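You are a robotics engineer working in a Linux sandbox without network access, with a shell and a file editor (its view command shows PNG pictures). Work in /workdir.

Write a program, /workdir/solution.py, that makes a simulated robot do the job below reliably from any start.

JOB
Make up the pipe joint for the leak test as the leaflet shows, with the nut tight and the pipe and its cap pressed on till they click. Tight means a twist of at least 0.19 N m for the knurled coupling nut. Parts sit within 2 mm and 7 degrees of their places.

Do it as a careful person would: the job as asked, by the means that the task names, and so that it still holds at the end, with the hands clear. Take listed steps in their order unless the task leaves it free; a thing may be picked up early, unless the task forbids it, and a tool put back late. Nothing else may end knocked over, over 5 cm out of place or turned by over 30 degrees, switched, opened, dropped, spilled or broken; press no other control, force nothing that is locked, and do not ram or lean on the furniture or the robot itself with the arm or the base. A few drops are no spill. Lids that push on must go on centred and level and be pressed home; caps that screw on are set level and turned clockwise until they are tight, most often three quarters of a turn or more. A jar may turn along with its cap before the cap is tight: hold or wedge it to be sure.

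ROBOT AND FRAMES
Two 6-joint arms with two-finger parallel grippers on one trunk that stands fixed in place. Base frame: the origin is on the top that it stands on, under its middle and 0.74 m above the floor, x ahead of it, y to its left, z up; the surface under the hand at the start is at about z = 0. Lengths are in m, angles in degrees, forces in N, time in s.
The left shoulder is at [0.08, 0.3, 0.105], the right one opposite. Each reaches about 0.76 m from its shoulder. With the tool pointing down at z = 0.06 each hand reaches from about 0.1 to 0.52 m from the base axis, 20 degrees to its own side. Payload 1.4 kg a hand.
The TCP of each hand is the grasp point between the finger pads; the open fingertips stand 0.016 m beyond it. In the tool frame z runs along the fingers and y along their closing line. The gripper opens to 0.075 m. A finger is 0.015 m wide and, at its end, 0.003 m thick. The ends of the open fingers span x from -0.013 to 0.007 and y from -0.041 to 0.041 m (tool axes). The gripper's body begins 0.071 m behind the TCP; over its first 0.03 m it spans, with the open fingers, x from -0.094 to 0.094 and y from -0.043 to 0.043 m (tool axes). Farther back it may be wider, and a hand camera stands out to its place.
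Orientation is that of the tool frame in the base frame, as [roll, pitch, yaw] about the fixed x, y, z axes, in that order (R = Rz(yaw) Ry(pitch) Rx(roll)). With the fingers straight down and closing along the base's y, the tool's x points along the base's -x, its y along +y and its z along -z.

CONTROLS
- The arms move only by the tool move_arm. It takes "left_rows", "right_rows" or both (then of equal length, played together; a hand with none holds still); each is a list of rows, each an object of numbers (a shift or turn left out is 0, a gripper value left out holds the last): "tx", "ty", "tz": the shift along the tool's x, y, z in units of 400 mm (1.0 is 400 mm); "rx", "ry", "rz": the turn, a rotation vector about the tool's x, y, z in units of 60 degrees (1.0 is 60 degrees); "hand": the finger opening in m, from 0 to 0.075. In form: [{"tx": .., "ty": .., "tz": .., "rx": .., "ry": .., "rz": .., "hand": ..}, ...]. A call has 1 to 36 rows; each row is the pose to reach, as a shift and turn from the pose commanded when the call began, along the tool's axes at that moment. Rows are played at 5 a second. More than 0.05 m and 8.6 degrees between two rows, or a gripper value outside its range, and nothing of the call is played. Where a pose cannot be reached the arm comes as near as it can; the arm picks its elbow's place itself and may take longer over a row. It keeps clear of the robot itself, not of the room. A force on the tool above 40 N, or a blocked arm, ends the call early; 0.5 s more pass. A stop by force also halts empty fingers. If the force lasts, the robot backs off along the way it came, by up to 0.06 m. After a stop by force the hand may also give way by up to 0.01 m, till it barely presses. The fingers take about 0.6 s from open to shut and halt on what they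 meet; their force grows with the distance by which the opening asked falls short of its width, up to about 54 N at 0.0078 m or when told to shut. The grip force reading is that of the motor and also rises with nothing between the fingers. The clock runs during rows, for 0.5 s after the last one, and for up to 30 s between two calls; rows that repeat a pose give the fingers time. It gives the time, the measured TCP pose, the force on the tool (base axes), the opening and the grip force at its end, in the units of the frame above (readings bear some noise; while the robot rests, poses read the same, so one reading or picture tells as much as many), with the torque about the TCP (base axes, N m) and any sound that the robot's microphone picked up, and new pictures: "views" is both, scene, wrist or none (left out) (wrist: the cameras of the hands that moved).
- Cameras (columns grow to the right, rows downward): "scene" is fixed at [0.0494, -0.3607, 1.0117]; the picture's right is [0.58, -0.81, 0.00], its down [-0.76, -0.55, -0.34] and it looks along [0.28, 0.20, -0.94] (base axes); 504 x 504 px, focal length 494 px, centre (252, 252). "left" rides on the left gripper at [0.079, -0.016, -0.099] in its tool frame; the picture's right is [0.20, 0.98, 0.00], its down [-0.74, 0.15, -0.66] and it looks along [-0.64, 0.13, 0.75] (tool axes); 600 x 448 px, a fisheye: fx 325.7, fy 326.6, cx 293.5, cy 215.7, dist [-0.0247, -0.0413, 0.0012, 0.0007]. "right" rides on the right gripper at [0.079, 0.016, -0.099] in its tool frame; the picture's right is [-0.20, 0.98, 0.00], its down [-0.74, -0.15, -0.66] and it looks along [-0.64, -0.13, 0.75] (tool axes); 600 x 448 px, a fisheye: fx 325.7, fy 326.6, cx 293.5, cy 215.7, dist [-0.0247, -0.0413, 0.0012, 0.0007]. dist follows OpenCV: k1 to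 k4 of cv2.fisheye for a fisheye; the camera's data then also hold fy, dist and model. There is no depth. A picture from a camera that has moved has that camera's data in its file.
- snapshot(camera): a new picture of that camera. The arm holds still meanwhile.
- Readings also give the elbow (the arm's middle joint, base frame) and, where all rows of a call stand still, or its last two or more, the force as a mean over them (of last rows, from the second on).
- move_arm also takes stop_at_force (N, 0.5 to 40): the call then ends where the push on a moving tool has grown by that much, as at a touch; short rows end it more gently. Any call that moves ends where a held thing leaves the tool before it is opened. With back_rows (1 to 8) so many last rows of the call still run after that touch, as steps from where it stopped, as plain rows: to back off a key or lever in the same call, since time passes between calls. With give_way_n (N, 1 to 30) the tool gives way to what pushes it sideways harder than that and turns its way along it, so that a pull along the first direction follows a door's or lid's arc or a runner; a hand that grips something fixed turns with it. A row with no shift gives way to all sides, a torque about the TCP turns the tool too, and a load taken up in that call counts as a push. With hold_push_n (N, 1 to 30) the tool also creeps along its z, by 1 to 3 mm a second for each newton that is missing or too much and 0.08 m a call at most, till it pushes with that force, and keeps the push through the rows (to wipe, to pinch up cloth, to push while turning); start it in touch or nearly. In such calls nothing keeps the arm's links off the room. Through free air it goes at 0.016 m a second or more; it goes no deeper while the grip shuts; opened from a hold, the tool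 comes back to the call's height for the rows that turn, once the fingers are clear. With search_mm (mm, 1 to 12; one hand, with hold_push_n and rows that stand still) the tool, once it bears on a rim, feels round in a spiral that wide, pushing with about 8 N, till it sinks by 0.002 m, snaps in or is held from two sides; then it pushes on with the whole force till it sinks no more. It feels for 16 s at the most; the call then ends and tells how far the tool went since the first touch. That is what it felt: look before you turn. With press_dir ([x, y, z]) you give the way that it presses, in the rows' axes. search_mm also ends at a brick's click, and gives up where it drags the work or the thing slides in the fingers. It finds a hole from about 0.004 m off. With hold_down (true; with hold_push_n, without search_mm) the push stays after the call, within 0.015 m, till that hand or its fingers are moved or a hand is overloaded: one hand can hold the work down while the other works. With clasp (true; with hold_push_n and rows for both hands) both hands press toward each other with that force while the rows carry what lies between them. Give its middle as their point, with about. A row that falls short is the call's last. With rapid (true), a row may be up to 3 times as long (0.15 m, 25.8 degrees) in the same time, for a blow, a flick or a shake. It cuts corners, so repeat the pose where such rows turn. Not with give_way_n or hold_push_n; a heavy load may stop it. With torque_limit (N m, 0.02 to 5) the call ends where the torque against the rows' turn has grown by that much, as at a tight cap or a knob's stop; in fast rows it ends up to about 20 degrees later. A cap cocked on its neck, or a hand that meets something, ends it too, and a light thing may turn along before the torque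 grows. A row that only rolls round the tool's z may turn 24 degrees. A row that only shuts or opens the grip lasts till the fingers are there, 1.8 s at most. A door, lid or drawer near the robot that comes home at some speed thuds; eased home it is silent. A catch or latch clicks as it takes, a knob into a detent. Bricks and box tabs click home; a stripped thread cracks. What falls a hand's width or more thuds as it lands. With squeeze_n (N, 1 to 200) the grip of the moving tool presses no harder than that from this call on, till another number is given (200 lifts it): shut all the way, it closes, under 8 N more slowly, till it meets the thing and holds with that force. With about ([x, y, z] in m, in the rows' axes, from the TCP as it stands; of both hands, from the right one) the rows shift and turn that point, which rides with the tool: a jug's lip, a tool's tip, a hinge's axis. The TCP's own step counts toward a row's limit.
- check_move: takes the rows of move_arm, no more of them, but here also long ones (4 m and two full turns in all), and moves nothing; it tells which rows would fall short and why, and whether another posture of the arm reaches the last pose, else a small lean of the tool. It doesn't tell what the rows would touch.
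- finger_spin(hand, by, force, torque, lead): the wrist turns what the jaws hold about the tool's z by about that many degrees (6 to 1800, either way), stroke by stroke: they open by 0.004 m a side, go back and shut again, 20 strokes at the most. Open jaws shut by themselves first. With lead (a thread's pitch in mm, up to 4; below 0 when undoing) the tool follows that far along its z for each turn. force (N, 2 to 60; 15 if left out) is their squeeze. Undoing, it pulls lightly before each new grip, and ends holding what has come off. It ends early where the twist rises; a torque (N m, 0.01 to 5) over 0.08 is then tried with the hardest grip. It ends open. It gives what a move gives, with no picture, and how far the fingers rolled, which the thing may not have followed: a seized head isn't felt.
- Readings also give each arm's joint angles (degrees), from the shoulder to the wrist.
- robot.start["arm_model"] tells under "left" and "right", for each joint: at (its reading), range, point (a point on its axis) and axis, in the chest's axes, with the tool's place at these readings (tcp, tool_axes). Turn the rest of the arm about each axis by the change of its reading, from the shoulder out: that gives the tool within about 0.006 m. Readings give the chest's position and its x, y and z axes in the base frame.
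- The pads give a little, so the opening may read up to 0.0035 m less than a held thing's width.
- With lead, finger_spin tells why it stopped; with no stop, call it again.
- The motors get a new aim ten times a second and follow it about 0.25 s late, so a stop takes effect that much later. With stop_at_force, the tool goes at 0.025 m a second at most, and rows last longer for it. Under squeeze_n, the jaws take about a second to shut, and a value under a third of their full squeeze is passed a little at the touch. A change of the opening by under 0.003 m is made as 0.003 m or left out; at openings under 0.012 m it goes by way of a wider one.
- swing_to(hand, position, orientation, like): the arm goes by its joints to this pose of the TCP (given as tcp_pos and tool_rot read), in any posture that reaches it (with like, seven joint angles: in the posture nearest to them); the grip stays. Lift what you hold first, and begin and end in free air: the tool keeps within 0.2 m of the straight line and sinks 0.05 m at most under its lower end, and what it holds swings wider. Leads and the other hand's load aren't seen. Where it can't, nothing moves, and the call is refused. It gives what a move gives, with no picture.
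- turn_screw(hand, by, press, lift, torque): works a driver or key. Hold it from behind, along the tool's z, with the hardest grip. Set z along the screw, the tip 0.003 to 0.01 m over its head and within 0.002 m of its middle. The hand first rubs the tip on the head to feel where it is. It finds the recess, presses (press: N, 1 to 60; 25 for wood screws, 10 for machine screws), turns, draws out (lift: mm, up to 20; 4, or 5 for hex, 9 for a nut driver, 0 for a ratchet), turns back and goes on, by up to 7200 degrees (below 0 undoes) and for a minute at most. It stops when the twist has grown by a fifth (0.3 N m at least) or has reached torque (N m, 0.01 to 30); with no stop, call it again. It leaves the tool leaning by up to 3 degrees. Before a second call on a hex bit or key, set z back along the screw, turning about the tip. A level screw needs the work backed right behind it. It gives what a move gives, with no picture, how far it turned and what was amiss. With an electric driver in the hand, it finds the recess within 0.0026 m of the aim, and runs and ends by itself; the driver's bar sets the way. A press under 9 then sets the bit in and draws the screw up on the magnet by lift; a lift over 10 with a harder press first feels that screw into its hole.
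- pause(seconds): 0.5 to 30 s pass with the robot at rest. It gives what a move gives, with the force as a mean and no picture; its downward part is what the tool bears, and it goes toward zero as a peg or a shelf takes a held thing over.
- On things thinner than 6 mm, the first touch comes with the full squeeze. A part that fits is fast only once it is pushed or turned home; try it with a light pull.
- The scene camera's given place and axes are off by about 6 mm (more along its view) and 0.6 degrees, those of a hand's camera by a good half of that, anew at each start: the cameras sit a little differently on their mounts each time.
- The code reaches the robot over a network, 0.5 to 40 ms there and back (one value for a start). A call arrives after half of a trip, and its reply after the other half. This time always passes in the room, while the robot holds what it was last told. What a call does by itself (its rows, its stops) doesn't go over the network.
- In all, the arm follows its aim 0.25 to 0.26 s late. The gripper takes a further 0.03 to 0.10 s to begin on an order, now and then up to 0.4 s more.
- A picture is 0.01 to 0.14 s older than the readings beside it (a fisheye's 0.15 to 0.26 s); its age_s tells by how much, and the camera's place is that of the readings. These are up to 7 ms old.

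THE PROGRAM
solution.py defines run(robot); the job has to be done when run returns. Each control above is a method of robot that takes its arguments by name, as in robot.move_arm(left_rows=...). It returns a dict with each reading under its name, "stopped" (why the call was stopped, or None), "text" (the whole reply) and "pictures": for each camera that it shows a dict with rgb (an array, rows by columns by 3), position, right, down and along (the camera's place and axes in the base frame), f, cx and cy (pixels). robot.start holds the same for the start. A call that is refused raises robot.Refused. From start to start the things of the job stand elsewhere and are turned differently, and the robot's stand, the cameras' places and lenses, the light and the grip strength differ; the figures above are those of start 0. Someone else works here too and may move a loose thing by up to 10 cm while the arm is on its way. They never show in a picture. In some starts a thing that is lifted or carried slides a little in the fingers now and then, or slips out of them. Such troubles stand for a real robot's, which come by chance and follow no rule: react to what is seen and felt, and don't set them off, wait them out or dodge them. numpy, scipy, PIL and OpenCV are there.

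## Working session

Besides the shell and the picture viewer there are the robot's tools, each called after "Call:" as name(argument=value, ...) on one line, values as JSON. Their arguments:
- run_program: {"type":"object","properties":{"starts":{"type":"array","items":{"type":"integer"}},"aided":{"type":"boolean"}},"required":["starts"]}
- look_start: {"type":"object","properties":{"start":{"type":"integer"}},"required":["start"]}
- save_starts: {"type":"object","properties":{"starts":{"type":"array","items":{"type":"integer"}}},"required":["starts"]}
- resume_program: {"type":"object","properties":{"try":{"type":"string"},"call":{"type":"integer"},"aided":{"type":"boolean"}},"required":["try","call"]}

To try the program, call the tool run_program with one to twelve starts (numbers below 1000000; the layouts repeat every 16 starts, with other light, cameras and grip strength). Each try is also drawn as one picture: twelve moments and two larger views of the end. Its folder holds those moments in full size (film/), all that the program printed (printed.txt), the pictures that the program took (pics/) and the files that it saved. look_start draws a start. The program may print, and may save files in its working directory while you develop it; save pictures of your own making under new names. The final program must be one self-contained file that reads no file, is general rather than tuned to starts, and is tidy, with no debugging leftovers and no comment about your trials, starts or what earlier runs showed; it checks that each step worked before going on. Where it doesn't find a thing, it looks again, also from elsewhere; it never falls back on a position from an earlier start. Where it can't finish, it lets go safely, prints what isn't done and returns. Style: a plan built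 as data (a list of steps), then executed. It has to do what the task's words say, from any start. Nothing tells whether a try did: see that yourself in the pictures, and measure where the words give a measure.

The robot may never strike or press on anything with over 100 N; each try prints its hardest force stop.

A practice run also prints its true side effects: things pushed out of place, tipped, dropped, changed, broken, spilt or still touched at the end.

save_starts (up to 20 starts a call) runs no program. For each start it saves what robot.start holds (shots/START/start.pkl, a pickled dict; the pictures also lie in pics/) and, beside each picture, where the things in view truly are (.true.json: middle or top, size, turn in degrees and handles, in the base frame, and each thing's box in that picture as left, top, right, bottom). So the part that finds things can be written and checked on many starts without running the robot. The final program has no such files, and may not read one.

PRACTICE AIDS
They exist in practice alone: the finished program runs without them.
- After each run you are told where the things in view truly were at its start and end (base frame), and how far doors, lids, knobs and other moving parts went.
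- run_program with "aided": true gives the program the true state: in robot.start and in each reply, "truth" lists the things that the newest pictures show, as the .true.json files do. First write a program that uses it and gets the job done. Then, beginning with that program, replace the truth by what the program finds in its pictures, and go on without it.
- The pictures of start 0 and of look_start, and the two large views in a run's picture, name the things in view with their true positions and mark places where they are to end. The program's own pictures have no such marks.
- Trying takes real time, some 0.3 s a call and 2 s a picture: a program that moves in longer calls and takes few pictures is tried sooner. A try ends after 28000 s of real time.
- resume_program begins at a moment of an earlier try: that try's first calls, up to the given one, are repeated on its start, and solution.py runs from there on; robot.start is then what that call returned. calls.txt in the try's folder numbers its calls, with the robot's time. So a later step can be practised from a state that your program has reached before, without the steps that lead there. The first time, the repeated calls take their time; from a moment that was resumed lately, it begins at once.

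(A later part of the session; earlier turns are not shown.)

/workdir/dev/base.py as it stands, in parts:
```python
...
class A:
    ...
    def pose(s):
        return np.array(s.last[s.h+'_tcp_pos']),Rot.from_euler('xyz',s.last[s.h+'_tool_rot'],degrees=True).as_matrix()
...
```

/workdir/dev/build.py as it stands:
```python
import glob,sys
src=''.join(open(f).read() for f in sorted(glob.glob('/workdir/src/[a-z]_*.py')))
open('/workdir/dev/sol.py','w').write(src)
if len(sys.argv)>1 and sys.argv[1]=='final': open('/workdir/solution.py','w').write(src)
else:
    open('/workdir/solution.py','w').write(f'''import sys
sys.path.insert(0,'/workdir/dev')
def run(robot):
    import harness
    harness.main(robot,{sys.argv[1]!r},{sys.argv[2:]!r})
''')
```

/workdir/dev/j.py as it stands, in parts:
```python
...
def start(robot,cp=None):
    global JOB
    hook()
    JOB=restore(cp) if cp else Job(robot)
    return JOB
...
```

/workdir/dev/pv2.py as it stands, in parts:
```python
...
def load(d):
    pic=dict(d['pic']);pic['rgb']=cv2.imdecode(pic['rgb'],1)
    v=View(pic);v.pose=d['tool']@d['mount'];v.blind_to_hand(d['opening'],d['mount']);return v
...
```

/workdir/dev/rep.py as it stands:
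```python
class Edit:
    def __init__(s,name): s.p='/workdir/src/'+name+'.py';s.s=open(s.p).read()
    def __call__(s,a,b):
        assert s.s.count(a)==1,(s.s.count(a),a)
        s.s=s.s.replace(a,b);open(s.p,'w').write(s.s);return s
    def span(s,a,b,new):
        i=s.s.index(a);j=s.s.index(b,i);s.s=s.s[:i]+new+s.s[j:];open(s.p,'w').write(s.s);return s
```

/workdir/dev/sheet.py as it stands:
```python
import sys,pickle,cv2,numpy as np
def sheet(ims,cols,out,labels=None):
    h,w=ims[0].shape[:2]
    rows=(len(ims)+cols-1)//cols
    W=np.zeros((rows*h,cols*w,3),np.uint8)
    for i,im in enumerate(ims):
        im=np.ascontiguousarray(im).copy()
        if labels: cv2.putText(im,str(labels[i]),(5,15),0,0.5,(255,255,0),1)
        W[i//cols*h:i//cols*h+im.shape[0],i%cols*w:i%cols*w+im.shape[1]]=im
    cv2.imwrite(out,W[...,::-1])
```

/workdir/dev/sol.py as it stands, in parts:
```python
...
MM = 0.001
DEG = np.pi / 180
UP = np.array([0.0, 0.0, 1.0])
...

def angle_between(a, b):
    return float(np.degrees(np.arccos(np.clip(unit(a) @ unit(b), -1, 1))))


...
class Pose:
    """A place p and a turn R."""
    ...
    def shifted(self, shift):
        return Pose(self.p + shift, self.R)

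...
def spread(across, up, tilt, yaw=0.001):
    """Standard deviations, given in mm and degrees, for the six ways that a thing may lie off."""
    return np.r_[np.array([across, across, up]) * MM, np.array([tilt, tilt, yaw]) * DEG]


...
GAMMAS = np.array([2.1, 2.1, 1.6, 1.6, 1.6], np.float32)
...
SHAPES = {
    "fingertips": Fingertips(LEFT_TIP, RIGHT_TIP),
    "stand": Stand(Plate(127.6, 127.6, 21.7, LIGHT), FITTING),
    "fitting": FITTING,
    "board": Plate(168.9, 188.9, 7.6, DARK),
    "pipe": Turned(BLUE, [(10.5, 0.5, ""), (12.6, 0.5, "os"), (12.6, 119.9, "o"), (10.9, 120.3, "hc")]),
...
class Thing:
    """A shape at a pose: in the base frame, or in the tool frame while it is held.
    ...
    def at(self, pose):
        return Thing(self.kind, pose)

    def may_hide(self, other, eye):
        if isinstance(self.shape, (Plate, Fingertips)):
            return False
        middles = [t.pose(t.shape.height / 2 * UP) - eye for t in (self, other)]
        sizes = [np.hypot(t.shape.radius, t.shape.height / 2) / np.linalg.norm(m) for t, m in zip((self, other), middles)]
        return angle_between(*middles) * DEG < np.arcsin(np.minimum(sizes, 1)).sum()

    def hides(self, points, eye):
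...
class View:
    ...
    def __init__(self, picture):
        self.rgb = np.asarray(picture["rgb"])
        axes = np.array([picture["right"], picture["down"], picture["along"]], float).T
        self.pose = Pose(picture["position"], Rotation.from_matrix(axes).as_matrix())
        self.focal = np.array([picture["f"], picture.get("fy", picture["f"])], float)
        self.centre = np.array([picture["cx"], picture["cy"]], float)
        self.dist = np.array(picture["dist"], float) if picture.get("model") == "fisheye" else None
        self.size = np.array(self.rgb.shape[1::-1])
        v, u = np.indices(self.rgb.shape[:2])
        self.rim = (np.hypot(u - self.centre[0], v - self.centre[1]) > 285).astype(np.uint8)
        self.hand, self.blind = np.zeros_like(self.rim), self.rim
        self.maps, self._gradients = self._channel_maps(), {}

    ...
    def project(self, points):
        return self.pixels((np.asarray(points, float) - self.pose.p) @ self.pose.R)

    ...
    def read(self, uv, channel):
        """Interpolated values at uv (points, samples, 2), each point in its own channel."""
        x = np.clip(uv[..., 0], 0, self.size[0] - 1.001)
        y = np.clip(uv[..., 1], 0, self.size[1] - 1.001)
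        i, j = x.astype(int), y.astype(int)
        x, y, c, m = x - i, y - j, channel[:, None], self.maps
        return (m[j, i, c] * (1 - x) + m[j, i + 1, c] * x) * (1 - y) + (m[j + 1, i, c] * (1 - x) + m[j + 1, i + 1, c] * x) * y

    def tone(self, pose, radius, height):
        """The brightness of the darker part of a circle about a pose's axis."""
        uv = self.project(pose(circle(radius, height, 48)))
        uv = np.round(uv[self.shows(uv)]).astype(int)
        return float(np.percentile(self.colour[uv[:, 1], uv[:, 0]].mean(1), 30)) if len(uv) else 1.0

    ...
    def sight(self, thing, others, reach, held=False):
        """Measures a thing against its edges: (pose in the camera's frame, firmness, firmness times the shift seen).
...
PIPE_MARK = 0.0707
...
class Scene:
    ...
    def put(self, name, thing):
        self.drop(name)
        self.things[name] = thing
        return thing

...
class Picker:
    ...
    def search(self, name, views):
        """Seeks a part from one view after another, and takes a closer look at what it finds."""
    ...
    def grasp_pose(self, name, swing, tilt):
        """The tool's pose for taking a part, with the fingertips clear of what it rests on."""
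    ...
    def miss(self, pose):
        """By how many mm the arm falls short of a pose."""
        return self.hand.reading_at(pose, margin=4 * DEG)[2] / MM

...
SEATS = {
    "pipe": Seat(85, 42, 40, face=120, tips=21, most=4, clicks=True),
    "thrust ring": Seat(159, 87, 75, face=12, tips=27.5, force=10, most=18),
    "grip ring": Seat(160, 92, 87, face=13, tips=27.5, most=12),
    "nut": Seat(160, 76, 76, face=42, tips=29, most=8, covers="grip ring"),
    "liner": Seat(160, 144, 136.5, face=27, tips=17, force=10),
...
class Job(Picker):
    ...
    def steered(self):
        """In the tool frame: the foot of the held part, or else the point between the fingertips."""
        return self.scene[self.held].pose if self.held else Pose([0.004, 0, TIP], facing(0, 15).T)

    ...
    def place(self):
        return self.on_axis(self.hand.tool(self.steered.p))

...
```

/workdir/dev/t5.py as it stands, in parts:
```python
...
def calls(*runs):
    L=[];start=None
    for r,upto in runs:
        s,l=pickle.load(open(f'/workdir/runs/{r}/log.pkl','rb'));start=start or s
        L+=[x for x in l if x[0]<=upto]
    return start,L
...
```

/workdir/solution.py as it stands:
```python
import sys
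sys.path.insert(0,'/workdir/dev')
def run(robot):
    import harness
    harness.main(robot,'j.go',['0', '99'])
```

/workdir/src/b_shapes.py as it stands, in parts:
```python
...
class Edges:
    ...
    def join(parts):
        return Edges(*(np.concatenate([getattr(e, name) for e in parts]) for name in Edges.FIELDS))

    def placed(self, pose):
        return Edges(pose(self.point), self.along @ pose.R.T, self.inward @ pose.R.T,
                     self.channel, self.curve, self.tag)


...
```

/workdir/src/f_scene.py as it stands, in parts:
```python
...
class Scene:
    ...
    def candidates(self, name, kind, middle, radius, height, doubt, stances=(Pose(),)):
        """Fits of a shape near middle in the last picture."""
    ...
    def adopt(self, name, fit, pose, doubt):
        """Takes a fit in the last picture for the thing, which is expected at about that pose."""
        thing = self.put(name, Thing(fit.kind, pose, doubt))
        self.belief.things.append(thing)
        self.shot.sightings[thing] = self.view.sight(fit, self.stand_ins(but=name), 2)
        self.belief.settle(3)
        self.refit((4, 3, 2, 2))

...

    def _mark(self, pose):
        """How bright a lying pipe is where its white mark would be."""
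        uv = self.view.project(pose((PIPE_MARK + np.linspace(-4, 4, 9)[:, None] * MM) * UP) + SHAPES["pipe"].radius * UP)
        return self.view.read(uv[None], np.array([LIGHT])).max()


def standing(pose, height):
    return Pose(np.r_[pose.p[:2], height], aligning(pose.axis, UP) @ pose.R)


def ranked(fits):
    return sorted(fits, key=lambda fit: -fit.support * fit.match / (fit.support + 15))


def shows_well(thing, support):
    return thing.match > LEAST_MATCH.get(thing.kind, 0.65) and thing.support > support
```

```bash
cd /workdir/dev; cat l2.py; ls ../runs/066_start83 | grep -v ov_ ; grep -n "=====\|TROUBLE\|sealT\|seal_on_rim" ../runs/066_start83/log.txt | cut -c1-220 | head -60
```

```text
import sys,re,glob,os
# compact log: l2.py RUN [first last]
d=sorted(glob.glob('/workdir/runs/%03d_start%s'%(int(sys.argv[1].split('_')[0]),sys.argv[1].split('_')[1] if '_' in sys.argv[1] else '*')))[0]
a,b=(int(sys.argv[2]),int(sys.argv[3])) if sys.argv[2:] else (0,9999)
n=a if a==0 else 0;out=[]
for l in open(d+'/log.txt'):
    l=l.rstrip()
    m=re.match(r'#(\d+) ',l)
    if m: n=int(m.group(1))
    if not a<=n<=b: continue
    if m and re.match(r'#\d+ (pause|snapshot)',l) and 'heard' not in l: 
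        if 'snapshot' in l and out: out[-1]+=' @%d'%n
        continue
    if m:
        l=re.sub(r"'views': 'wrist',? ?| t [\d.]+|; the commanded pose is now the measured one|move_arm ",'',l).replace('{}','')
        l=re.sub(r' T \[\S+, \S+, (\S+)\]',lambda m:' Tz'+m.group(1) if abs(float(m.group(1)))>0.14 and os.environ.get('TZ_') else '',l)
        l=re.sub(r"snapshot.*",'snap',l)
        l=re.sub(r'\[(-?0\.\d+), (-?0\.\d+), (-?0\.\d+)\] F',lambda m:'z%.1f F'%(float(m.group(3))*1e3),l)
        l=re.sub(r' F \[(\S+), (\S+), (\S+)\]',lambda m:' F%.0f,%.0f,%.0f'%tuple(map(float,m.groups())),l)
        l=re.sub(r' o (\S+) (\S+)',lambda m:' o%.1f/%.0f'%(float(m.group(1))*1e3,float(m.group(2))),l)
        l=re.sub(r'hand (0\.\d+)',lambda m:'h%.1f'%(float(m.group(1))*1e3),l)
        out.append(re.sub(' +',' ',l))
    elif l.strip().startswith('look') and out and '|' not in out[-1][-3:]:
        l=re.sub(r'(\w{3})[\w ]*:(\d\.\d\d)/(\d+)',r'\1\2/\3',l.strip()[4:]).replace('0.','.').replace('HELD ','')
        l=re.sub(r'(-?\d*\.\d)\d+(?=[ \]])',r'\1',l)
        out[-1]+=' |'+re.sub(' +',' ',l)
    else: out.append(l[:200])
print('\n'.join(out))
calls.txt
cp_0.pkl
cp_1.pkl
cp_2.pkl
cp_3.pkl
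cp_4.pkl
cp_5.pkl
cp_6.pkl
cp_7.pkl
cp_8.pkl
cp_9.pkl
film
film.png
log.pkl
log.txt
pics
printed.txt
solution.py
1:===== 0 find the stand lag [0. 0. 0. 0. 0. 0.]
25:===== 1 press the pipe into the socket till it clicks lag [0. 0. 0. 0. 0. 0.]
115:===== 2 lay the seal on the pipe lag [ 0.16 -0.18 -0.42  0.03  0.2  -0.08]
185:  > seal_on_rim [-1.62  0.52] 0.91 T(266 -200 z156 t3 y-125)
186:    pipeT(267 -200 z40 t0 y-34) sealT(266 -200 z156 t3 y-125)
188:===== 3 push the seal home with the thrust ring lag [ 0.28 -0.2  -0.28  0.    0.18 -0.09]
293:    look stand:0.72/138 pipe:0.64/92 cap:1.00/12 grip r:1.00/59 liner:0.95/40 TIPS [ -0.39   1.02 106.49]sealT(267 -200 z83 t1 y-123) thruT(267 -200 z88 t1 y-113)
297:    look stand:0.74/139 pipe:0.67/104 cap:1.00/16 grip r:1.00/59 liner:0.95/40 TIPS [ -0.5   -0.39 106.94]sealT(267 -200 z83 t1 y-123) thruT(267 -200 z88 t1 y-113)
302:    look stand:0.82/151 pipe:0.35/22 grip r:1.00/60 liner:0.95/40 TIPS [  0.32   0.37 100.42]sealT(267 -200 z83 t1 y-123) thruT(267 -200 z88 t1 y-113)
306:    look stand:0.59/107 pipe:0.30/17 grip r:1.00/60 liner:0.95/40 TIPS [ 0.37  0.38 97.18]sealT(267 -200 z77 t6 y-123) thruT(267 -200 z82 t6 y-113)
310:    look stand:0.78/139 pipe:0.24/10 grip r:1.00/60 liner:0.95/40 TIPS [ 0.11  0.24 93.13]sealT(267 -200 z73 t7 y-124) thruT(267 -200 z78 t7 y-113)
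314:    look stand:0.77/134 grip r:1.00/61 liner:0.98/41 TIPS [-0.19  0.47 89.2 ]sealT(267 -200 z69 t6 y-124) thruT(267 -200 z74 t6 y-114)
318:    look stand:0.78/137 grip r:1.00/61 liner:0.95/40 TIPS [ 0.07  0.32 88.76]sealT(267 -200 z69 t4 y-124) thruT(267 -200 z74 t5 y-114)
322:    look stand:0.79/141 grip r:1.00/61 liner:0.98/41 TIPS [ 1.22  0.13 88.09]sealT(267 -201 z70 t0 y-124) thruT(268 -200 z75 t0 y-114)
326:    look stand:0.34/55 grip r:1.00/61 liner:0.98/41 TIPS [-2.71  1.21 85.29]sealT(267 -201 z70 t0 y-124) thruT(268 -200 z75 t0 y-114)
330:    look stand:0.78/139 pipe:0.25/7 grip r:1.00/61 liner:0.95/41 TIPS [ 1.    0.19 89.01]sealT(267 -201 z70 t0 y-124) thruT(268 -200 z75 t0 y-114)
335:    sealT(267 -201 z70 t0 y-124) thrust ringT(268 -200 z75 t0 y-114)
337:===== 4 put the grip ring on lag [-0.   -0.59 -0.53 -0.01  0.14 -0.14]
429:===== 5 set the nut on lag [ 0.15  0.04 -0.5   0.08  0.17 -0.01]
505:===== 6 screw the nut tight lag [-0.61  0.41 -0.74  0.06  0.29 -0.15]
600:===== 7 push the liner into the pipe lag [-0.38  0.28 -0.71  0.09  0.25 -0.13]
705:===== 8 press the cap on till it clicks lag [-0.13 -0.27 -0.51  0.03  0.14 -0.07]
772:===== 9 take the hand away lag [-0.99  0.26 -0.85  0.07  0.3  -0.16]
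```

```bash
cd /workdir/dev; python - <<'E'
import pickle,glob,re,numpy as np
from collections import Counter
for f in sorted(glob.glob('/workdir/runs/066_*/log.pkl')):
    st,log=pickle.load(open(f,'rb'))
    heard=[(n,l) for n,_,_,r in log for l in r.get('text','').split('\n') if l.startswith('heard')]
    txt=open(f.replace('log.pkl','log.txt')).read()
    a=txt.index('===== 6');b=txt.index('===== 7')
    ns=[int(x) for x in re.findall(r'^#(\d+)',txt[a:b],re.M)]
    rows=[]
    for n,name,kw,r in log:
        if ns[0]<=n<=ns[-1] and r.get('right_gripper_force',0)>20:
            rows.append((r['right_ft_torque'][2],r['right_tool_rot'][2]))
    F=max(np.linalg.norm(r['right_ft_force']) for n,_,_,r in log if 'right_ft_force' in r)
    print(f.split('/')[-2],'maxF %.0f'%F,[(n,l[6:40]) for n,l in heard])
    print('    ',' '.join('%.2f@%.0f'%x for x in rows[-9:]))
E
```

```text
066_start73 maxF 20 [(65, ' snap'), (550, ' snap')]
     0.06@-134 0.08@-154 0.10@-174 0.32@168 0.34@164 0.38@160 0.39@156 0.93@155 -0.11@156
066_start74 maxF 25 [(69, ' snap'), (649, ' snap')]
     0.04@-137 0.08@-157 0.05@-177 0.22@164 0.27@160 0.41@156 0.37@153 0.69@151 -0.02@151
066_start75 maxF 24 [(67, ' snap'), (506, ' snap')]
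     0.08@-141 0.07@-161 0.07@179 0.23@161 0.35@157 0.40@153 0.36@149 0.84@148 0.03@148
066_start76 maxF 25 [(94, ' snap'), (534, ' snap')]
     0.06@-101 0.10@-121 0.08@-141 0.06@-162 0.09@179 0.29@160 0.40@156 0.65@154 -0.01@154
066_start77 maxF 21 [(64, ' snap'), (600, ' snap')]
     0.05@-97 0.05@-118 0.04@-138 0.07@-158 0.03@-177 0.14@163 0.33@144 0.81@143 -0.09@144
066_start78 maxF 19 [(66, ' snap'), (548, ' snap')]
     0.08@-159 0.22@-178 0.28@178 0.28@174 0.33@170 0.41@167 0.41@163 0.64@161 0.03@161
066_start79 maxF 19 [(70, ' snap'), (511, ' snap')]
     0.04@-140 0.07@-160 0.03@180 0.30@161 0.35@158 0.41@154 0.38@150 0.57@147 -0.04@148
066_start80 maxF 26 [(62, ' snap'), (634, ' snap')]
     0.07@-140 0.03@-160 0.05@180 0.23@161 0.29@157 0.43@153 0.32@150 0.71@148 -0.11@149
066_start81 maxF 23 [(60, ' snap'), (541, ' snap')]
     0.11@-169 0.19@172 0.27@168 0.29@164 0.29@160 0.37@157 0.42@153 0.61@150 0.05@150
066_start82 maxF 24 [(72, ' snap'), (533, ' snap')]
     0.08@-140 0.06@-160 0.03@-180 0.30@161 0.33@158 0.38@154 0.34@150 0.67@148 -0.02@148
066_start83 maxF 23 [(67, ' snap'), (532, ' snap')]
     0.10@-111 0.02@-131 0.06@-151 0.07@-171 0.14@170 0.37@151 0.35@147 0.90@146 0.01@146
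066_start84 maxF 24 [(72, ' snap'), (535, ' snap')]
     0.09@-123 0.09@-143 0.05@-163 0.09@177 0.29@158 0.35@155 0.38@151 0.72@148 -0.05@148
```

View /workdir/runs/066_start80/film.png

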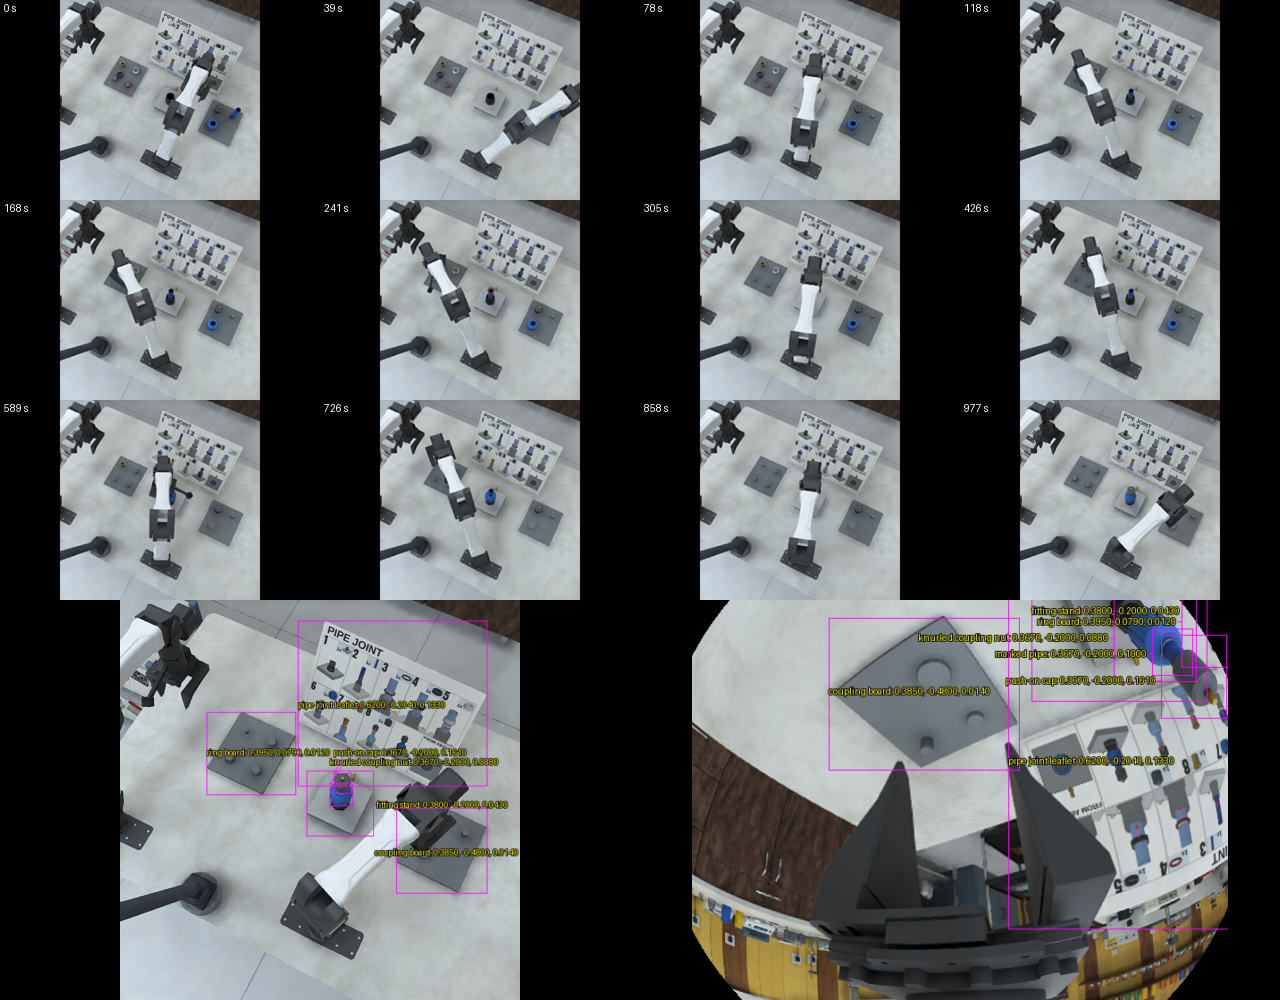

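```bash
cd /workdir/src; awk 'length>120{print FILENAME":"FNR": "$0}' *.py
```

```text
c_vision.py:25:         sizes = [np.hypot(t.shape.radius, t.shape.height / 2) / np.linalg.norm(m) for t, m in zip((self, other), middles)]
c_vision.py:110:         return (m[j, i, c] * (1 - x) + m[j, i + 1, c] * x) * (1 - y) + (m[j + 1, i, c] * (1 - x) + m[j + 1, i + 1, c] * x) * y
c_vision.py:207:             level = GAMMAS * np.maximum(light, 0.15) ** (GAMMAS - 1) / (blur * (1 - (self.rim | self.hand))[..., None] + 1e-9)
d_belief.py:27:         self.tool = Pose(np.array(model["tcp"]) + chest, Rotation.from_matrix(np.array(model["tool_axes"]).T).as_matrix())
d_belief.py:183:                 sighting = view.sight(placed[thing], placed.values(), min(reach, 3) if thing.held else reach, thing.held)
e_hand.py:51:         self.read = Pose(reply["right_tcp_pos"], Rotation.from_euler("xyz", reply["right_tool_rot"], degrees=True).as_matrix())
e_hand.py:53:         self.opening, self.squeeze, self.text = reply["right_opening"], reply["right_gripper_force"], reply.get("text", "")
f_scene.py:129:             for fit in ranked(self.candidates("stand", "stand", place, 0.01, place[2], spread(30, 20, 5, 10), stances))[:1]:
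f_scene.py:150:             pale = name == "thrust ring" and self.view.tone(fit.pose, 0.0168, 0.006) > 0.38 * self.view.tone(fit.pose, 0.035, 0)
f_scene.py:155:                     fit = fit.at(max(fit.pose, fit.pose @ Pose(shape.height * UP, np.diag([1, -1, -1])), key=self._mark))
f_scene.py:160:         uv = self.view.project(pose((PIPE_MARK + np.linspace(-4, 4, 9)[:, None] * MM) * UP) + SHAPES["pipe"].radius * UP)
g_job.py:180:             options.append((cost + abs(swing) / 25 + tight / MM + 3 * sum(abs(swing - s) < 20 for s in tried), swing, tilt))
g_job.py:184:                 best = min(best, (cost + 3 * self.miss(self.grasp_pose(name, swing, tilt).shifted(0.03 * UP)), swing, tilt))
h_joint.py:96:         if not 0 < self.held_tilt < 50 or self.held != "seal" and self.steered(part.height * UP)[2] < part.depth - 6 * MM:
h_joint.py:243:                     scene.put("pipe", Thing("pipe", scene[name].pose @ Pose(SEATS["pipe"].home * UP), spread(3, 0.5, 0.4)))
```

```bash
cd /workdir/dev; python l2.py 066_80 484 530 | cut -c1-200; echo; python l2.py 066_77 170 200 | cut -c1-200
```

```text
#484 14 z42.4 F1,1,-0 o38.0/0 @486 | lin.95/106
#487 9 z48.0 F2,0,-0 o38.0/0 @489 | lin.97/110
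#490 9 z44.5 F1,1,-0 o38.0/0 @492 | lin.95/107
  > straddle liner 0 35 -> True
#493 4 h0.0 z44.3 F0,0,0 o23.4/54
#494 17 z66.6 F-1,0,-1 o23.4/54 @496 | lin.87/99 liner loc [-1.2 -.0 1.5] tilt 1.6 foot [167.6 28.1 3.7] T(438 119 z30 t2 y-90)
  > lift liner -> True
  > pick liner -> None
#497 18 z104.7 F0,1,0 o0.0/42 stopped in row 5 (right hand): the held thing left the tool @499 | lin.04/4 liner loc [-1.2 -.0 1.5] tilt 1.0 foot [117.7 198.3 7.5] T(424 72 z8 t0 y-97)
TROUBLE the liner slipped out @501 | lin.12/13 liner loc [ 2.3 .2 15.9] tilt 16.9 foot [124.6 201.4 65.1] T(424 72 z8 t0 y-97)
#502 4 h36.4 z104.8 F-0,0,0 o35.9/0
#503 4 h75.0 z104.8 F-0,-0,0 o75.0/0
===== 7 push the liner into the pipe lag [-0.83 -0.84 -1.72 -0.19  0.21  0.13]
#504 14 z203.8 F-1,0,-1 o75.0/0 @506 | sta.78/37 pip.73/65 nut.88/95 cap.94/74
  > measure liner 0.1365 0.16 -> None
#507 14 z200.2 F0,0,0 o75.0/0 @509 |
  > find liner -> True
#510 6 z172.4 F-2,-2,-2 o75.0/0 @512 | lin.97/58
  > search liner -> True
  > choose_grip liner -> (30, 30)
#513 9 z87.8 F-1,-0,-0 o75.0/0 @515 | lin1.00/93
#516 11 h38.4 z65.8 F-1,-2,-2 o38.0/0 @518 | lin1.00/102
#519 14 z45.5 F-1,-1,-0 o38.0/0 @521 | lin1.00/113
#522 9 z43.6 F-1,0,-0 o38.0/0 @524 | lin1.00/114
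  > straddle liner 30 30 -> True
#525 4 h0.0 z43.7 F-1,-1,-0 o23.2/55
#526 17 z71.8 F-0,-2,-1 o23.2/54 @528 | lin.89/102 liner loc [-.8 -.0 1.2] tilt .9 foot [139.4 242.0 36.3] T(425 72 z36 t0 y-97)
  > lift liner -> True
  > pick liner -> None
#529 17 z205.4 F1,1,0 o23.2/54

    look pipe:0.87/107 seal:0.74/128 HELD seal loc [0.02 0.64 5.09] tilt 0.2 foot [  1.03   0.02 158.58] T(368 -200 z158 t1 y-85)
#172 4 h46.0 z166.4 F2,1,1 o46.5/0
#173 5 z199.6 F1,0,1 o46.5/0 @175 | sta.79/116 pip.85/102 cap.94/74 gri1.00/51 lin.86/31 thr.84/41
  > seal_on_rim [ 0.2  -0.38] 0.81 T(368 -200 z158 t1 y-85)
    pipeT(367 -200 z40 t0 y-48) sealT(368 -200 z158 t1 y-85)
== checkpoint 2 call 175
===== 3 push the seal home with the thrust ring lag [-0.18  0.44 -0.23  0.06  0.05 -0.04]
  > choose_grip thrust ring -> (0, 25)
#176 16 z92.9 F-2,-3,-1 o46.5/0 @178 | gri1.00/103 lin1.00/66 thr.79/140
#179 11 h47.7 z69.5 F1,1,-1 o46.5/0 @181 | gri1.00/111 lin.95/52 thr.44/88
  > straddle thrust ring 0 25 -> False
#182 4 h47.7 z69.5 F1,-1,0 o46.5/0
#183 4 z100.3 F-1,-3,-1 o46.5/0
#184 4 h75.0 z101.0 F-1,-2,-2 o75.0/0
  > search thrust ring -> False
#185 11 z200.1 F1,1,1 o75.0/0 @187 | sta.75/54 pip.94/42 sea.98/44
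  > find ring board -> True
  > find grip ring -> True
  > find liner -> True
  > find thrust ring -> True
#188 5 z182.8 F-1,-2,-1 o75.0/0 @190 | sta.84/19 gri1.00/35 lin1.00/41 thr.52/46
  > survey thrust ring -> True
  > choose_grip thrust ring -> (30, 25)
#191 9 z97.1 F-3,-4,-2 o75.0/0 @193 | gri.99/79 lin1.00/75 thr.43/75
  > straddle thrust ring 30 25 -> False
#194 4 h47.7 z96.8 F-0,2,1 o48.0/0
#195 5 z120.5 F-1,1,-1 o48.0/0
#196 4 h75.0 z123.8 F1,3,0 o75.0/0
  > search thrust ring -> False
#197 11 z200.1 F-0,1,-0 o75.0/0 @199 | sta.80/61 pip.98/45 sea.98/44
  > find ring board -> True
  > find grip ring -> True
  > find liner -> True
  > find thrust ring -> False
#200 5 z182.0 F-3,-4,-4 o75.0/0
```

```bash
cd /workdir/dev; cat ov.py; python l2.py 066_77 200 215 | cut -c1-200; python l2.py 066_76 147 160 | cut -c1-200;python l2.py 066_80 138 150 | cut -c1-200; python ov.py 066_77 c 178 181 190 193 206 209
```

```text
import sys,glob,cv2,os
from sheet import sheet
d=sorted(glob.glob('/workdir/runs/%03d_start%s'%(int(sys.argv[1].split('_')[0]),sys.argv[1].split('_')[1] if '_' in sys.argv[1] else '*')))[0]
a=sys.argv[2:];crop=False;raw=False
if a and a[0]=='c': crop=True;a=a[1:]
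fs=[f'{d}/ov_{int(n):03d}.jpg' for n in a] or sorted(glob.glob(d+'/ov_*.jpg'))[-6:]
ims=[cv2.imread(f)[...,::-1] for f in fs]
if crop: sheet([i[100:500,250:650] for i in ims],4,'/workdir/pics/o.png',[os.path.basename(f) for f in fs])
else: sheet([cv2.resize(i,None,fx=.85,fy=.85,interpolation=cv2.INTER_AREA) for i in ims],2,'/workdir/pics/o.png')
#200 5 z182.0 F-3,-4,-4 o75.0/0 @203 | sta.90/19 gri1.00/37 lin1.00/41
  > find thrust ring -> True
  > survey thrust ring -> True
  > choose_grip thrust ring -> (-30, 25)
#204 9 z96.3 F-2,-2,-1 o75.0/0 @206 | gri1.00/89 lin.91/60 thr.76/130
#207 12 h47.7 z68.0 F-2,-2,-1 o48.0/0 @209 | gri1.00/95 lin.91/31 thr.73/143
#210 15 z40.8 F1,0,-1 o48.0/0 @212 | gri.96/96 lin.88/29 thr.67/142
  > straddle thrust ring -30 25 -> True
#213 4 h0.0 z40.8 F-1,-0,0 o32.5/59
#214 17 z66.2 F-1,-2,-1 o32.5/59
    look stand:0.78/115 pipe:0.76/95 cap:0.95/78 grip r:1.00/52 liner:0.84/31 thrust:0.62/43
  > seal_on_rim [ 0.25 -0.31] 0.92 T(318 -200 z155 t6 y-125)
    pipeT(317 -200 z40 t0 y-37) sealT(318 -200 z155 t6 y-125)
== checkpoint 2 call 147
===== 3 push the seal home with the thrust ring lag [ 0.28 -0.02 -0.61 -0.13  0.16 -0.06]
  > choose_grip thrust ring -> (0, 15)
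#148 16 z93.0 F-2,-4,-2 o46.5/0 @150 | gri1.00/102 lin1.00/43 thr.74/128
#151 12 h47.7 z69.2 F0,-2,-0 o46.5/0 @153 | gri1.00/113 lin1.00/53 thr.74/146
#154 15 z38.8 F-4,-6,-2 o46.5/0 @157 | gri1.00/121 lin1.00/20 thr.45/99
  > straddle thrust ring 0 15 -> False
#158 4 h47.7 z39.0 F-0,-1,-0 o46.5/0
#159 4 z67.0 F-1,-2,-1 o46.5/0
#160 4 h75.0 z67.4 F1,-0,-1 o74.9/0
  > search thrust ring -> False
    look stand:0.76/111 pipe:0.79/95 nut:1.00/23 cap:0.92/75 grip r:1.00/52 liner:0.84/31 thrust:0.65/43
  > seal_on_rim [0.02 0.69] 0.93 T(368 -199 z157 t4 y-163)
    pipeT(367 -200 z40 t0 y-42) sealT(368 -199 z157 t4 y-163)
== checkpoint 2 call 138
===== 3 push the seal home with the thrust ring lag [-0.48  0.03  0.15 -0.04  0.07  0.01]
  > choose_grip thrust ring -> (-60, 35)
#139 17 z78.0 F1,-0,0 o45.4/0 @141 | sta.53/25 gri1.00/55 lin.95/52 thr.60/108
#142 11 h47.7 z57.7 F-0,1,1 o48.5/0 @144 | sta.42/15 gri.93/22 lin.89/47 thr.49/94
#145 15 z30.5 F-1,-2,-1 o48.5/0 @147 | sta.40/12 lin.98/42 thr.40/78
  > straddle thrust ring -60 35 -> False
#148 4 h47.7 z30.6 F-2,-2,0 o48.5/0
#149 5 z57.0 F0,-0,0 o48.5/0
#150 4 h75.0 z59.8 F-1,-2,-1 o74.5/0
  > search thrust ring -> False
```

View /workdir/pics/o.png

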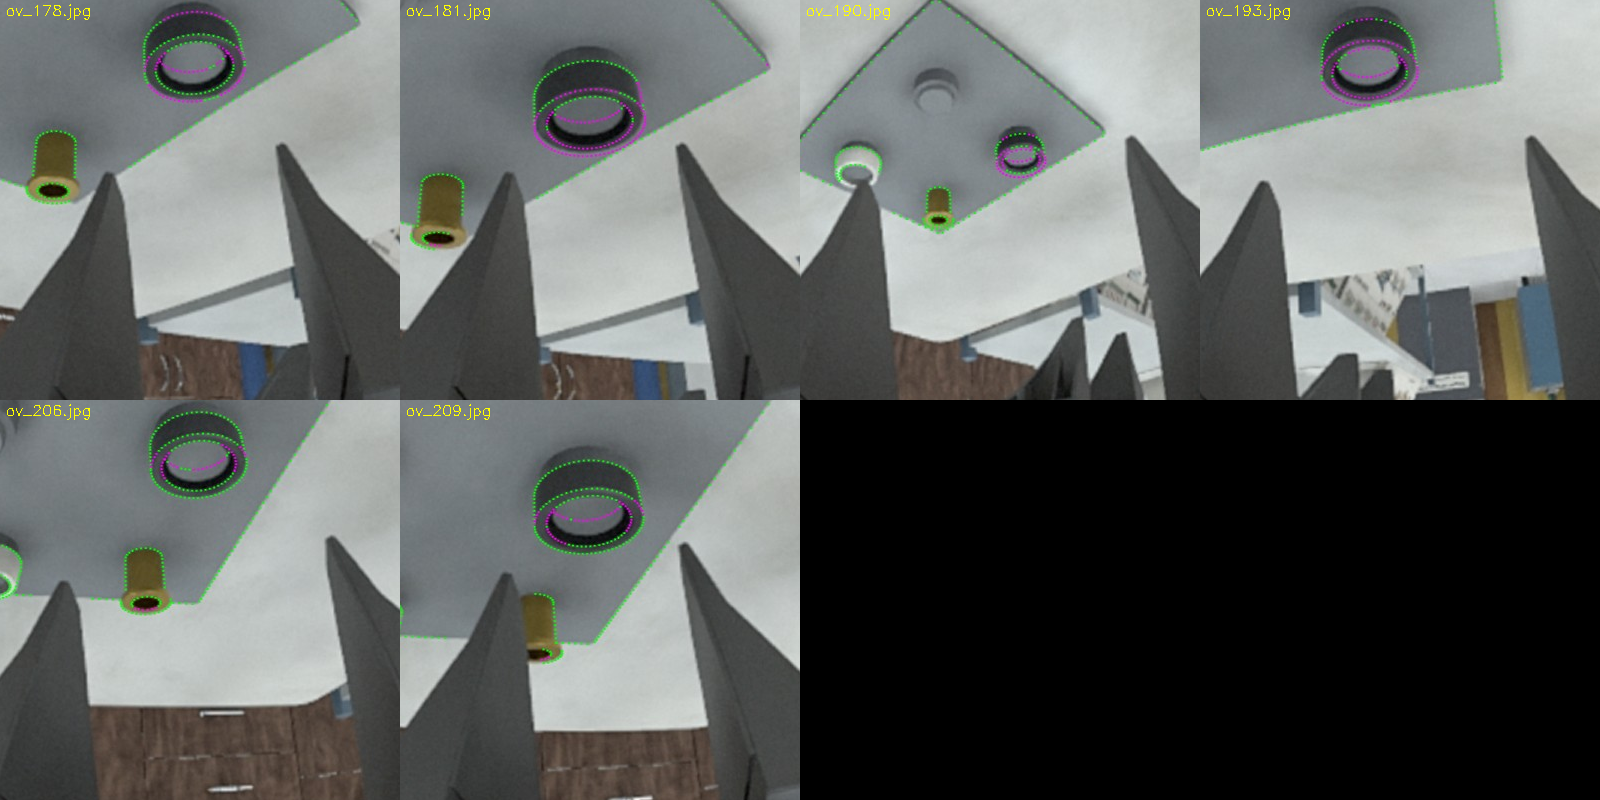

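```bash
cd /workdir/dev; python - <<'E'
from rep import Edit
e=Edit('c_vision')
e('''        middles = [t.pose(t.shape.height / 2 * UP) - eye for t in (self, other)]
        sizes = [np.hypot(t.shape.radius, t.shape.height / 2) / np.linalg.norm(m) for t, m in zip((self, other), middles)]
        return angle_between(*middles) * DEG < np.arcsin(np.minimum(sizes, 1)).sum()
''','''        middles = [t.pose(t.shape.height / 2 * UP) - eye for t in (self, other)]
        sizes = [np.hypot(t.shape.radius, t.shape.height / 2) for t in (self, other)] / np.linalg.norm(middles, axis=1)
        return angle_between(*middles) * DEG < np.arcsin(np.minimum(sizes, 1)).sum()
''')
e('''        return (m[j, i, c] * (1 - x) + m[j, i + 1, c] * x) * (1 - y) + (m[j + 1, i, c] * (1 - x) + m[j + 1, i + 1, c] * x) * y
''','''        upper, lower = (m[row, i, c] * (1 - x) + m[row, i + 1, c] * x for row in (j, j + 1))
        return upper * (1 - y) + lower * y
''')
e('''            level = GAMMAS * np.maximum(light, 0.15) ** (GAMMAS - 1) / (blur * (1 - (self.rim | self.hand))[..., None] + 1e-9)
''','''            shown = (1 - (self.rim | self.hand))[..., None]
            level = GAMMAS * np.maximum(light, 0.15) ** (GAMMAS - 1) / (blur * shown + 1e-9)
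''')
e=Edit('d_belief')
e('''        self.tool = Pose(np.array(model["tcp"]) + chest, Rotation.from_matrix(np.array(model["tool_axes"]).T).as_matrix())
''','''        self.tool = Pose(np.array(model["tcp"]) + chest, from_axes(model["tool_axes"]))
''')
e('''                sighting = view.sight(placed[thing], placed.values(), min(reach, 3) if thing.held else reach, thing.held)
''','''                own_reach = min(reach, 3) if thing.held else reach
                sighting = view.sight(placed[thing], placed.values(), own_reach, thing.held)
''')
Edit('c_vision')('''        axes = np.array([picture["right"], picture["down"], picture["along"]], float).T
        self.pose = Pose(picture["position"], Rotation.from_matrix(axes).as_matrix())
''','''        self.pose = Pose(picture["position"], from_axes([picture["right"], picture["down"], picture["along"]]))
''')
Edit('a_head')('''def angle_between(a, b):''','''def from_axes(axes):
    return Rotation.from_matrix(np.array(axes, float).T).as_matrix()


def angle_between(a, b):''')
e=Edit('e_hand')
e('''        self.read = Pose(reply["right_tcp_pos"], Rotation.from_euler("xyz", reply["right_tool_rot"], degrees=True).as_matrix())
''','''        rotation = Rotation.from_euler("xyz", reply["right_tool_rot"], degrees=True)
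        self.read = Pose(reply["right_tcp_pos"], rotation.as_matrix())
''')
e('''        self.opening, self.squeeze, self.text = reply["right_opening"], reply["right_gripper_force"], reply.get("text", "")
        self.fell_short = re.search(r"out of reach.*?row (\\d+)", self.text)
        self.stopped = bool(reply.get("stopped") or self.fell_short)
        self.sounds += " ".join(line for line in self.text.splitlines() if line.startswith("heard"))
''','''        self.opening, self.squeeze = reply["right_opening"], reply["right_gripper_force"]
        text = reply.get("text", "")
        self.fell_short = re.search(r"out of reach.*?row (\\d+)", text)
        self.stopped = bool(reply.get("stopped") or self.fell_short)
        self.sounds += " ".join(line for line in text.splitlines() if line.startswith("heard"))
''')
e=Edit('f_scene')
e('''            for fit in ranked(self.candidates("stand", "stand", place, 0.01, place[2], spread(30, 20, 5, 10), stances))[:1]:
                if shows_well(fit, 60):
                    return self.adopt("stand", fit, standing(fit.pose, 0), spread(100, 0.3, 0.1, 20))
''','''            fits = ranked(self.candidates("stand", "stand", place, 0.01, place[2], spread(30, 20, 5, 10), stances))
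            if fits and shows_well(fits[0], 60):
                return self.adopt("stand", fits[0], standing(fits[0].pose, 0), spread(100, 0.3, 0.1, 20))
''')
e('''            pale = name == "thrust ring" and self.view.tone(fit.pose, 0.0168, 0.006) > 0.38 * self.view.tone(fit.pose, 0.035, 0)
''','''            pale = name == "thrust ring" and not self._is_black(fit.pose)
''')
e('''                    fit = fit.at(max(fit.pose, fit.pose @ Pose(shape.height * UP, np.diag([1, -1, -1])), key=self._mark))
''','''                    end_for_end = fit.pose @ Pose(shape.height * UP, np.diag([1, -1, -1]))
                    fit = fit.at(max(fit.pose, end_for_end, key=self._mark))
''')
e('''    def _mark(self, pose):
        """How bright a lying pipe is where its white mark would be."""
        uv = self.view.project(pose((PIPE_MARK + np.linspace(-4, 4, 9)[:, None] * MM) * UP) + SHAPES["pipe"].radius * UP)
''','''    def _is_black(self, pose):
        """Whether a thrust ring's wall at that pose is much darker than the ground around it."""
        return self.view.tone(pose, 0.0168, 0.006) <= 0.38 * self.view.tone(pose, 0.035, 0)

    def _mark(self, pose):
        """How bright a lying pipe is where its white mark would be."""
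        heights = PIPE_MARK + np.linspace(-4, 4, 9)[:, None] * MM
        uv = self.view.project(pose(heights * UP) + SHAPES["pipe"].radius * UP)
''')
e=Edit('g_job')
e('''            options.append((cost + abs(swing) / 25 + tight / MM + 3 * sum(abs(swing - s) < 20 for s in tried), swing, tilt))
''','''            repeats = sum(abs(swing - other) < 20 for other in tried)
            options.append((cost + abs(swing) / 25 + tight / MM + 3 * repeats, swing, tilt))
''')
e('''                best = min(best, (cost + 3 * self.miss(self.grasp_pose(name, swing, tilt).shifted(0.03 * UP)), swing, tilt))
''','''                miss = self.miss(self.grasp_pose(name, swing, tilt).shifted(0.03 * UP))
                best = min(best, (cost + 3 * miss, swing, tilt))
''')
e=Edit('h_joint')
e('''        if not 0 < self.held_tilt < 50 or self.held != "seal" and self.steered(part.height * UP)[2] < part.depth - 6 * MM:
''','''        sunk = self.held != "seal" and self.steered(part.height * UP)[2] < part.depth - 6 * MM
        if sunk or not 0 < self.held_tilt < 50:
''')
e('''                    scene.put("pipe", Thing("pipe", scene[name].pose @ Pose(SEATS["pipe"].home * UP), spread(3, 0.5, 0.4)))
''','''                    home = scene[name].pose @ Pose(SEATS["pipe"].home * UP)
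                    scene.put("pipe", Thing("pipe", home, spread(3, 0.5, 0.4)))
''')
E
grep -n "\.text" ../src/*.py; awk 'length>120{print FILENAME":"FNR": "$0}' ../src/*.py; python build.py final; python -m py_compile ../solution.py; cat hy.py
```

```text
../src/h_joint.py:378:            print(f"Trouble with the step '{step.text}': {trouble}.")
../src/h_joint.py:388:        print("Not done: " + "; ".join(step.text for step in left) + ".")
"""Offline: replay RUN_START with the code it ran (solNN.py must equal sol.py) up to the look at call N and save the state: hy.py RUN_START N..."""
import sys,os,glob,pickle
import harness as H, j
from harness import *
run=sorted(glob.glob('/workdir/runs/%03d_start%s'%(int(sys.argv[1].split('_')[0]),sys.argv[1].split('_')[1])))[0]
os.chdir(run);H.LOG=open('/dev/null','w');marks=[int(a) for a in sys.argv[2:]]
rp=Replay(os.path.basename(run));H.REC=Rec(rp)
cps=[(pickle.load(open(f,'rb'))[1],f) for f in glob.glob('cp_[0-9].pkl')]
cps=[c for c in cps if c[0]<min(marks)]
if cps:
    job=restore(os.path.basename(run)+'/'+max(cps)[1]);rp.i=H.REC.n
else: job=Job(H.REC)
look=Scene.look
def look2(sc,*a,**k):
    look(sc,*a,**k)
    if H.REC.n in marks:
        checkpoint(job,'n%d'%H.REC.n);print('saved',H.REC.n,job.held,job.done)
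        if H.REC.n==max(marks): sys.exit()
Scene.look=look2
execute(job,PLAN)
```

```bash
cd /workdir/dev; cat > same.py <<'E'
"""replays a recorded try through solution.py and compares the commands: same.py RUN_START"""
import sys,glob,pickle,numpy as np,cv2,importlib.util
spec=importlib.util.spec_from_file_location('s','/workdir/solution.py');S=importlib.util.module_from_spec(spec);spec.loader.exec_module(S)
run=sorted(glob.glob('/workdir/runs/%03d_start%s'%(int(sys.argv[1].split('_')[0]),sys.argv[1].split('_')[1])))[0]
class R:
    class Refused(Exception): pass
    def __init__(s):
        s.start,s.calls=pickle.load(open(run+'/log.pkl','rb'));s.i=0;s.worst=0
        s.start={k:v for k,v in s.start.items() if k!='truth'}
    def __getattr__(s,name):
        def call(**kw):
            n,nm,k0,r=s.calls[s.i];s.i+=1
            assert nm==name,(n,nm,name)
            if 'right_rows' in kw:
                a,b=[np.array([list(x.values()) for x in k['right_rows']]) for k in (kw,k0)]
                assert a.shape==b.shape,(n,a.shape,b.shape)
                s.worst=max(s.worst,np.abs(a-b).max())
            r={k:v for k,v in r.items() if k!='truth'};r['pictures']={k:{**v,'rgb':cv2.imdecode(v['rgb'],1)} for k,v in r['pictures'].items()}
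            return r
        return call
r=R()
try: S.run(r)
finally: print(r.i,len(r.calls),'worst row difference',r.worst)
E
(timeout 550 python same.py 066_77 > s1.txt 2>&1 &  timeout 550 python same.py 066_80 > s2.txt 2>&1; wait); tail -n 4 s1.txt s2.txt; nproc
```

```text
==> s1.txt <==
The joint is made up: pipe and cap have clicked, and the nut is tight.
606 606 worst row difference 0

==> s2.txt <==
Trouble with the step 'push the liner into the pipe': the liner slipped out.
The joint is made up: pipe and cap have clicked, and the nut is tight.
640 640 worst row difference 0
2
```

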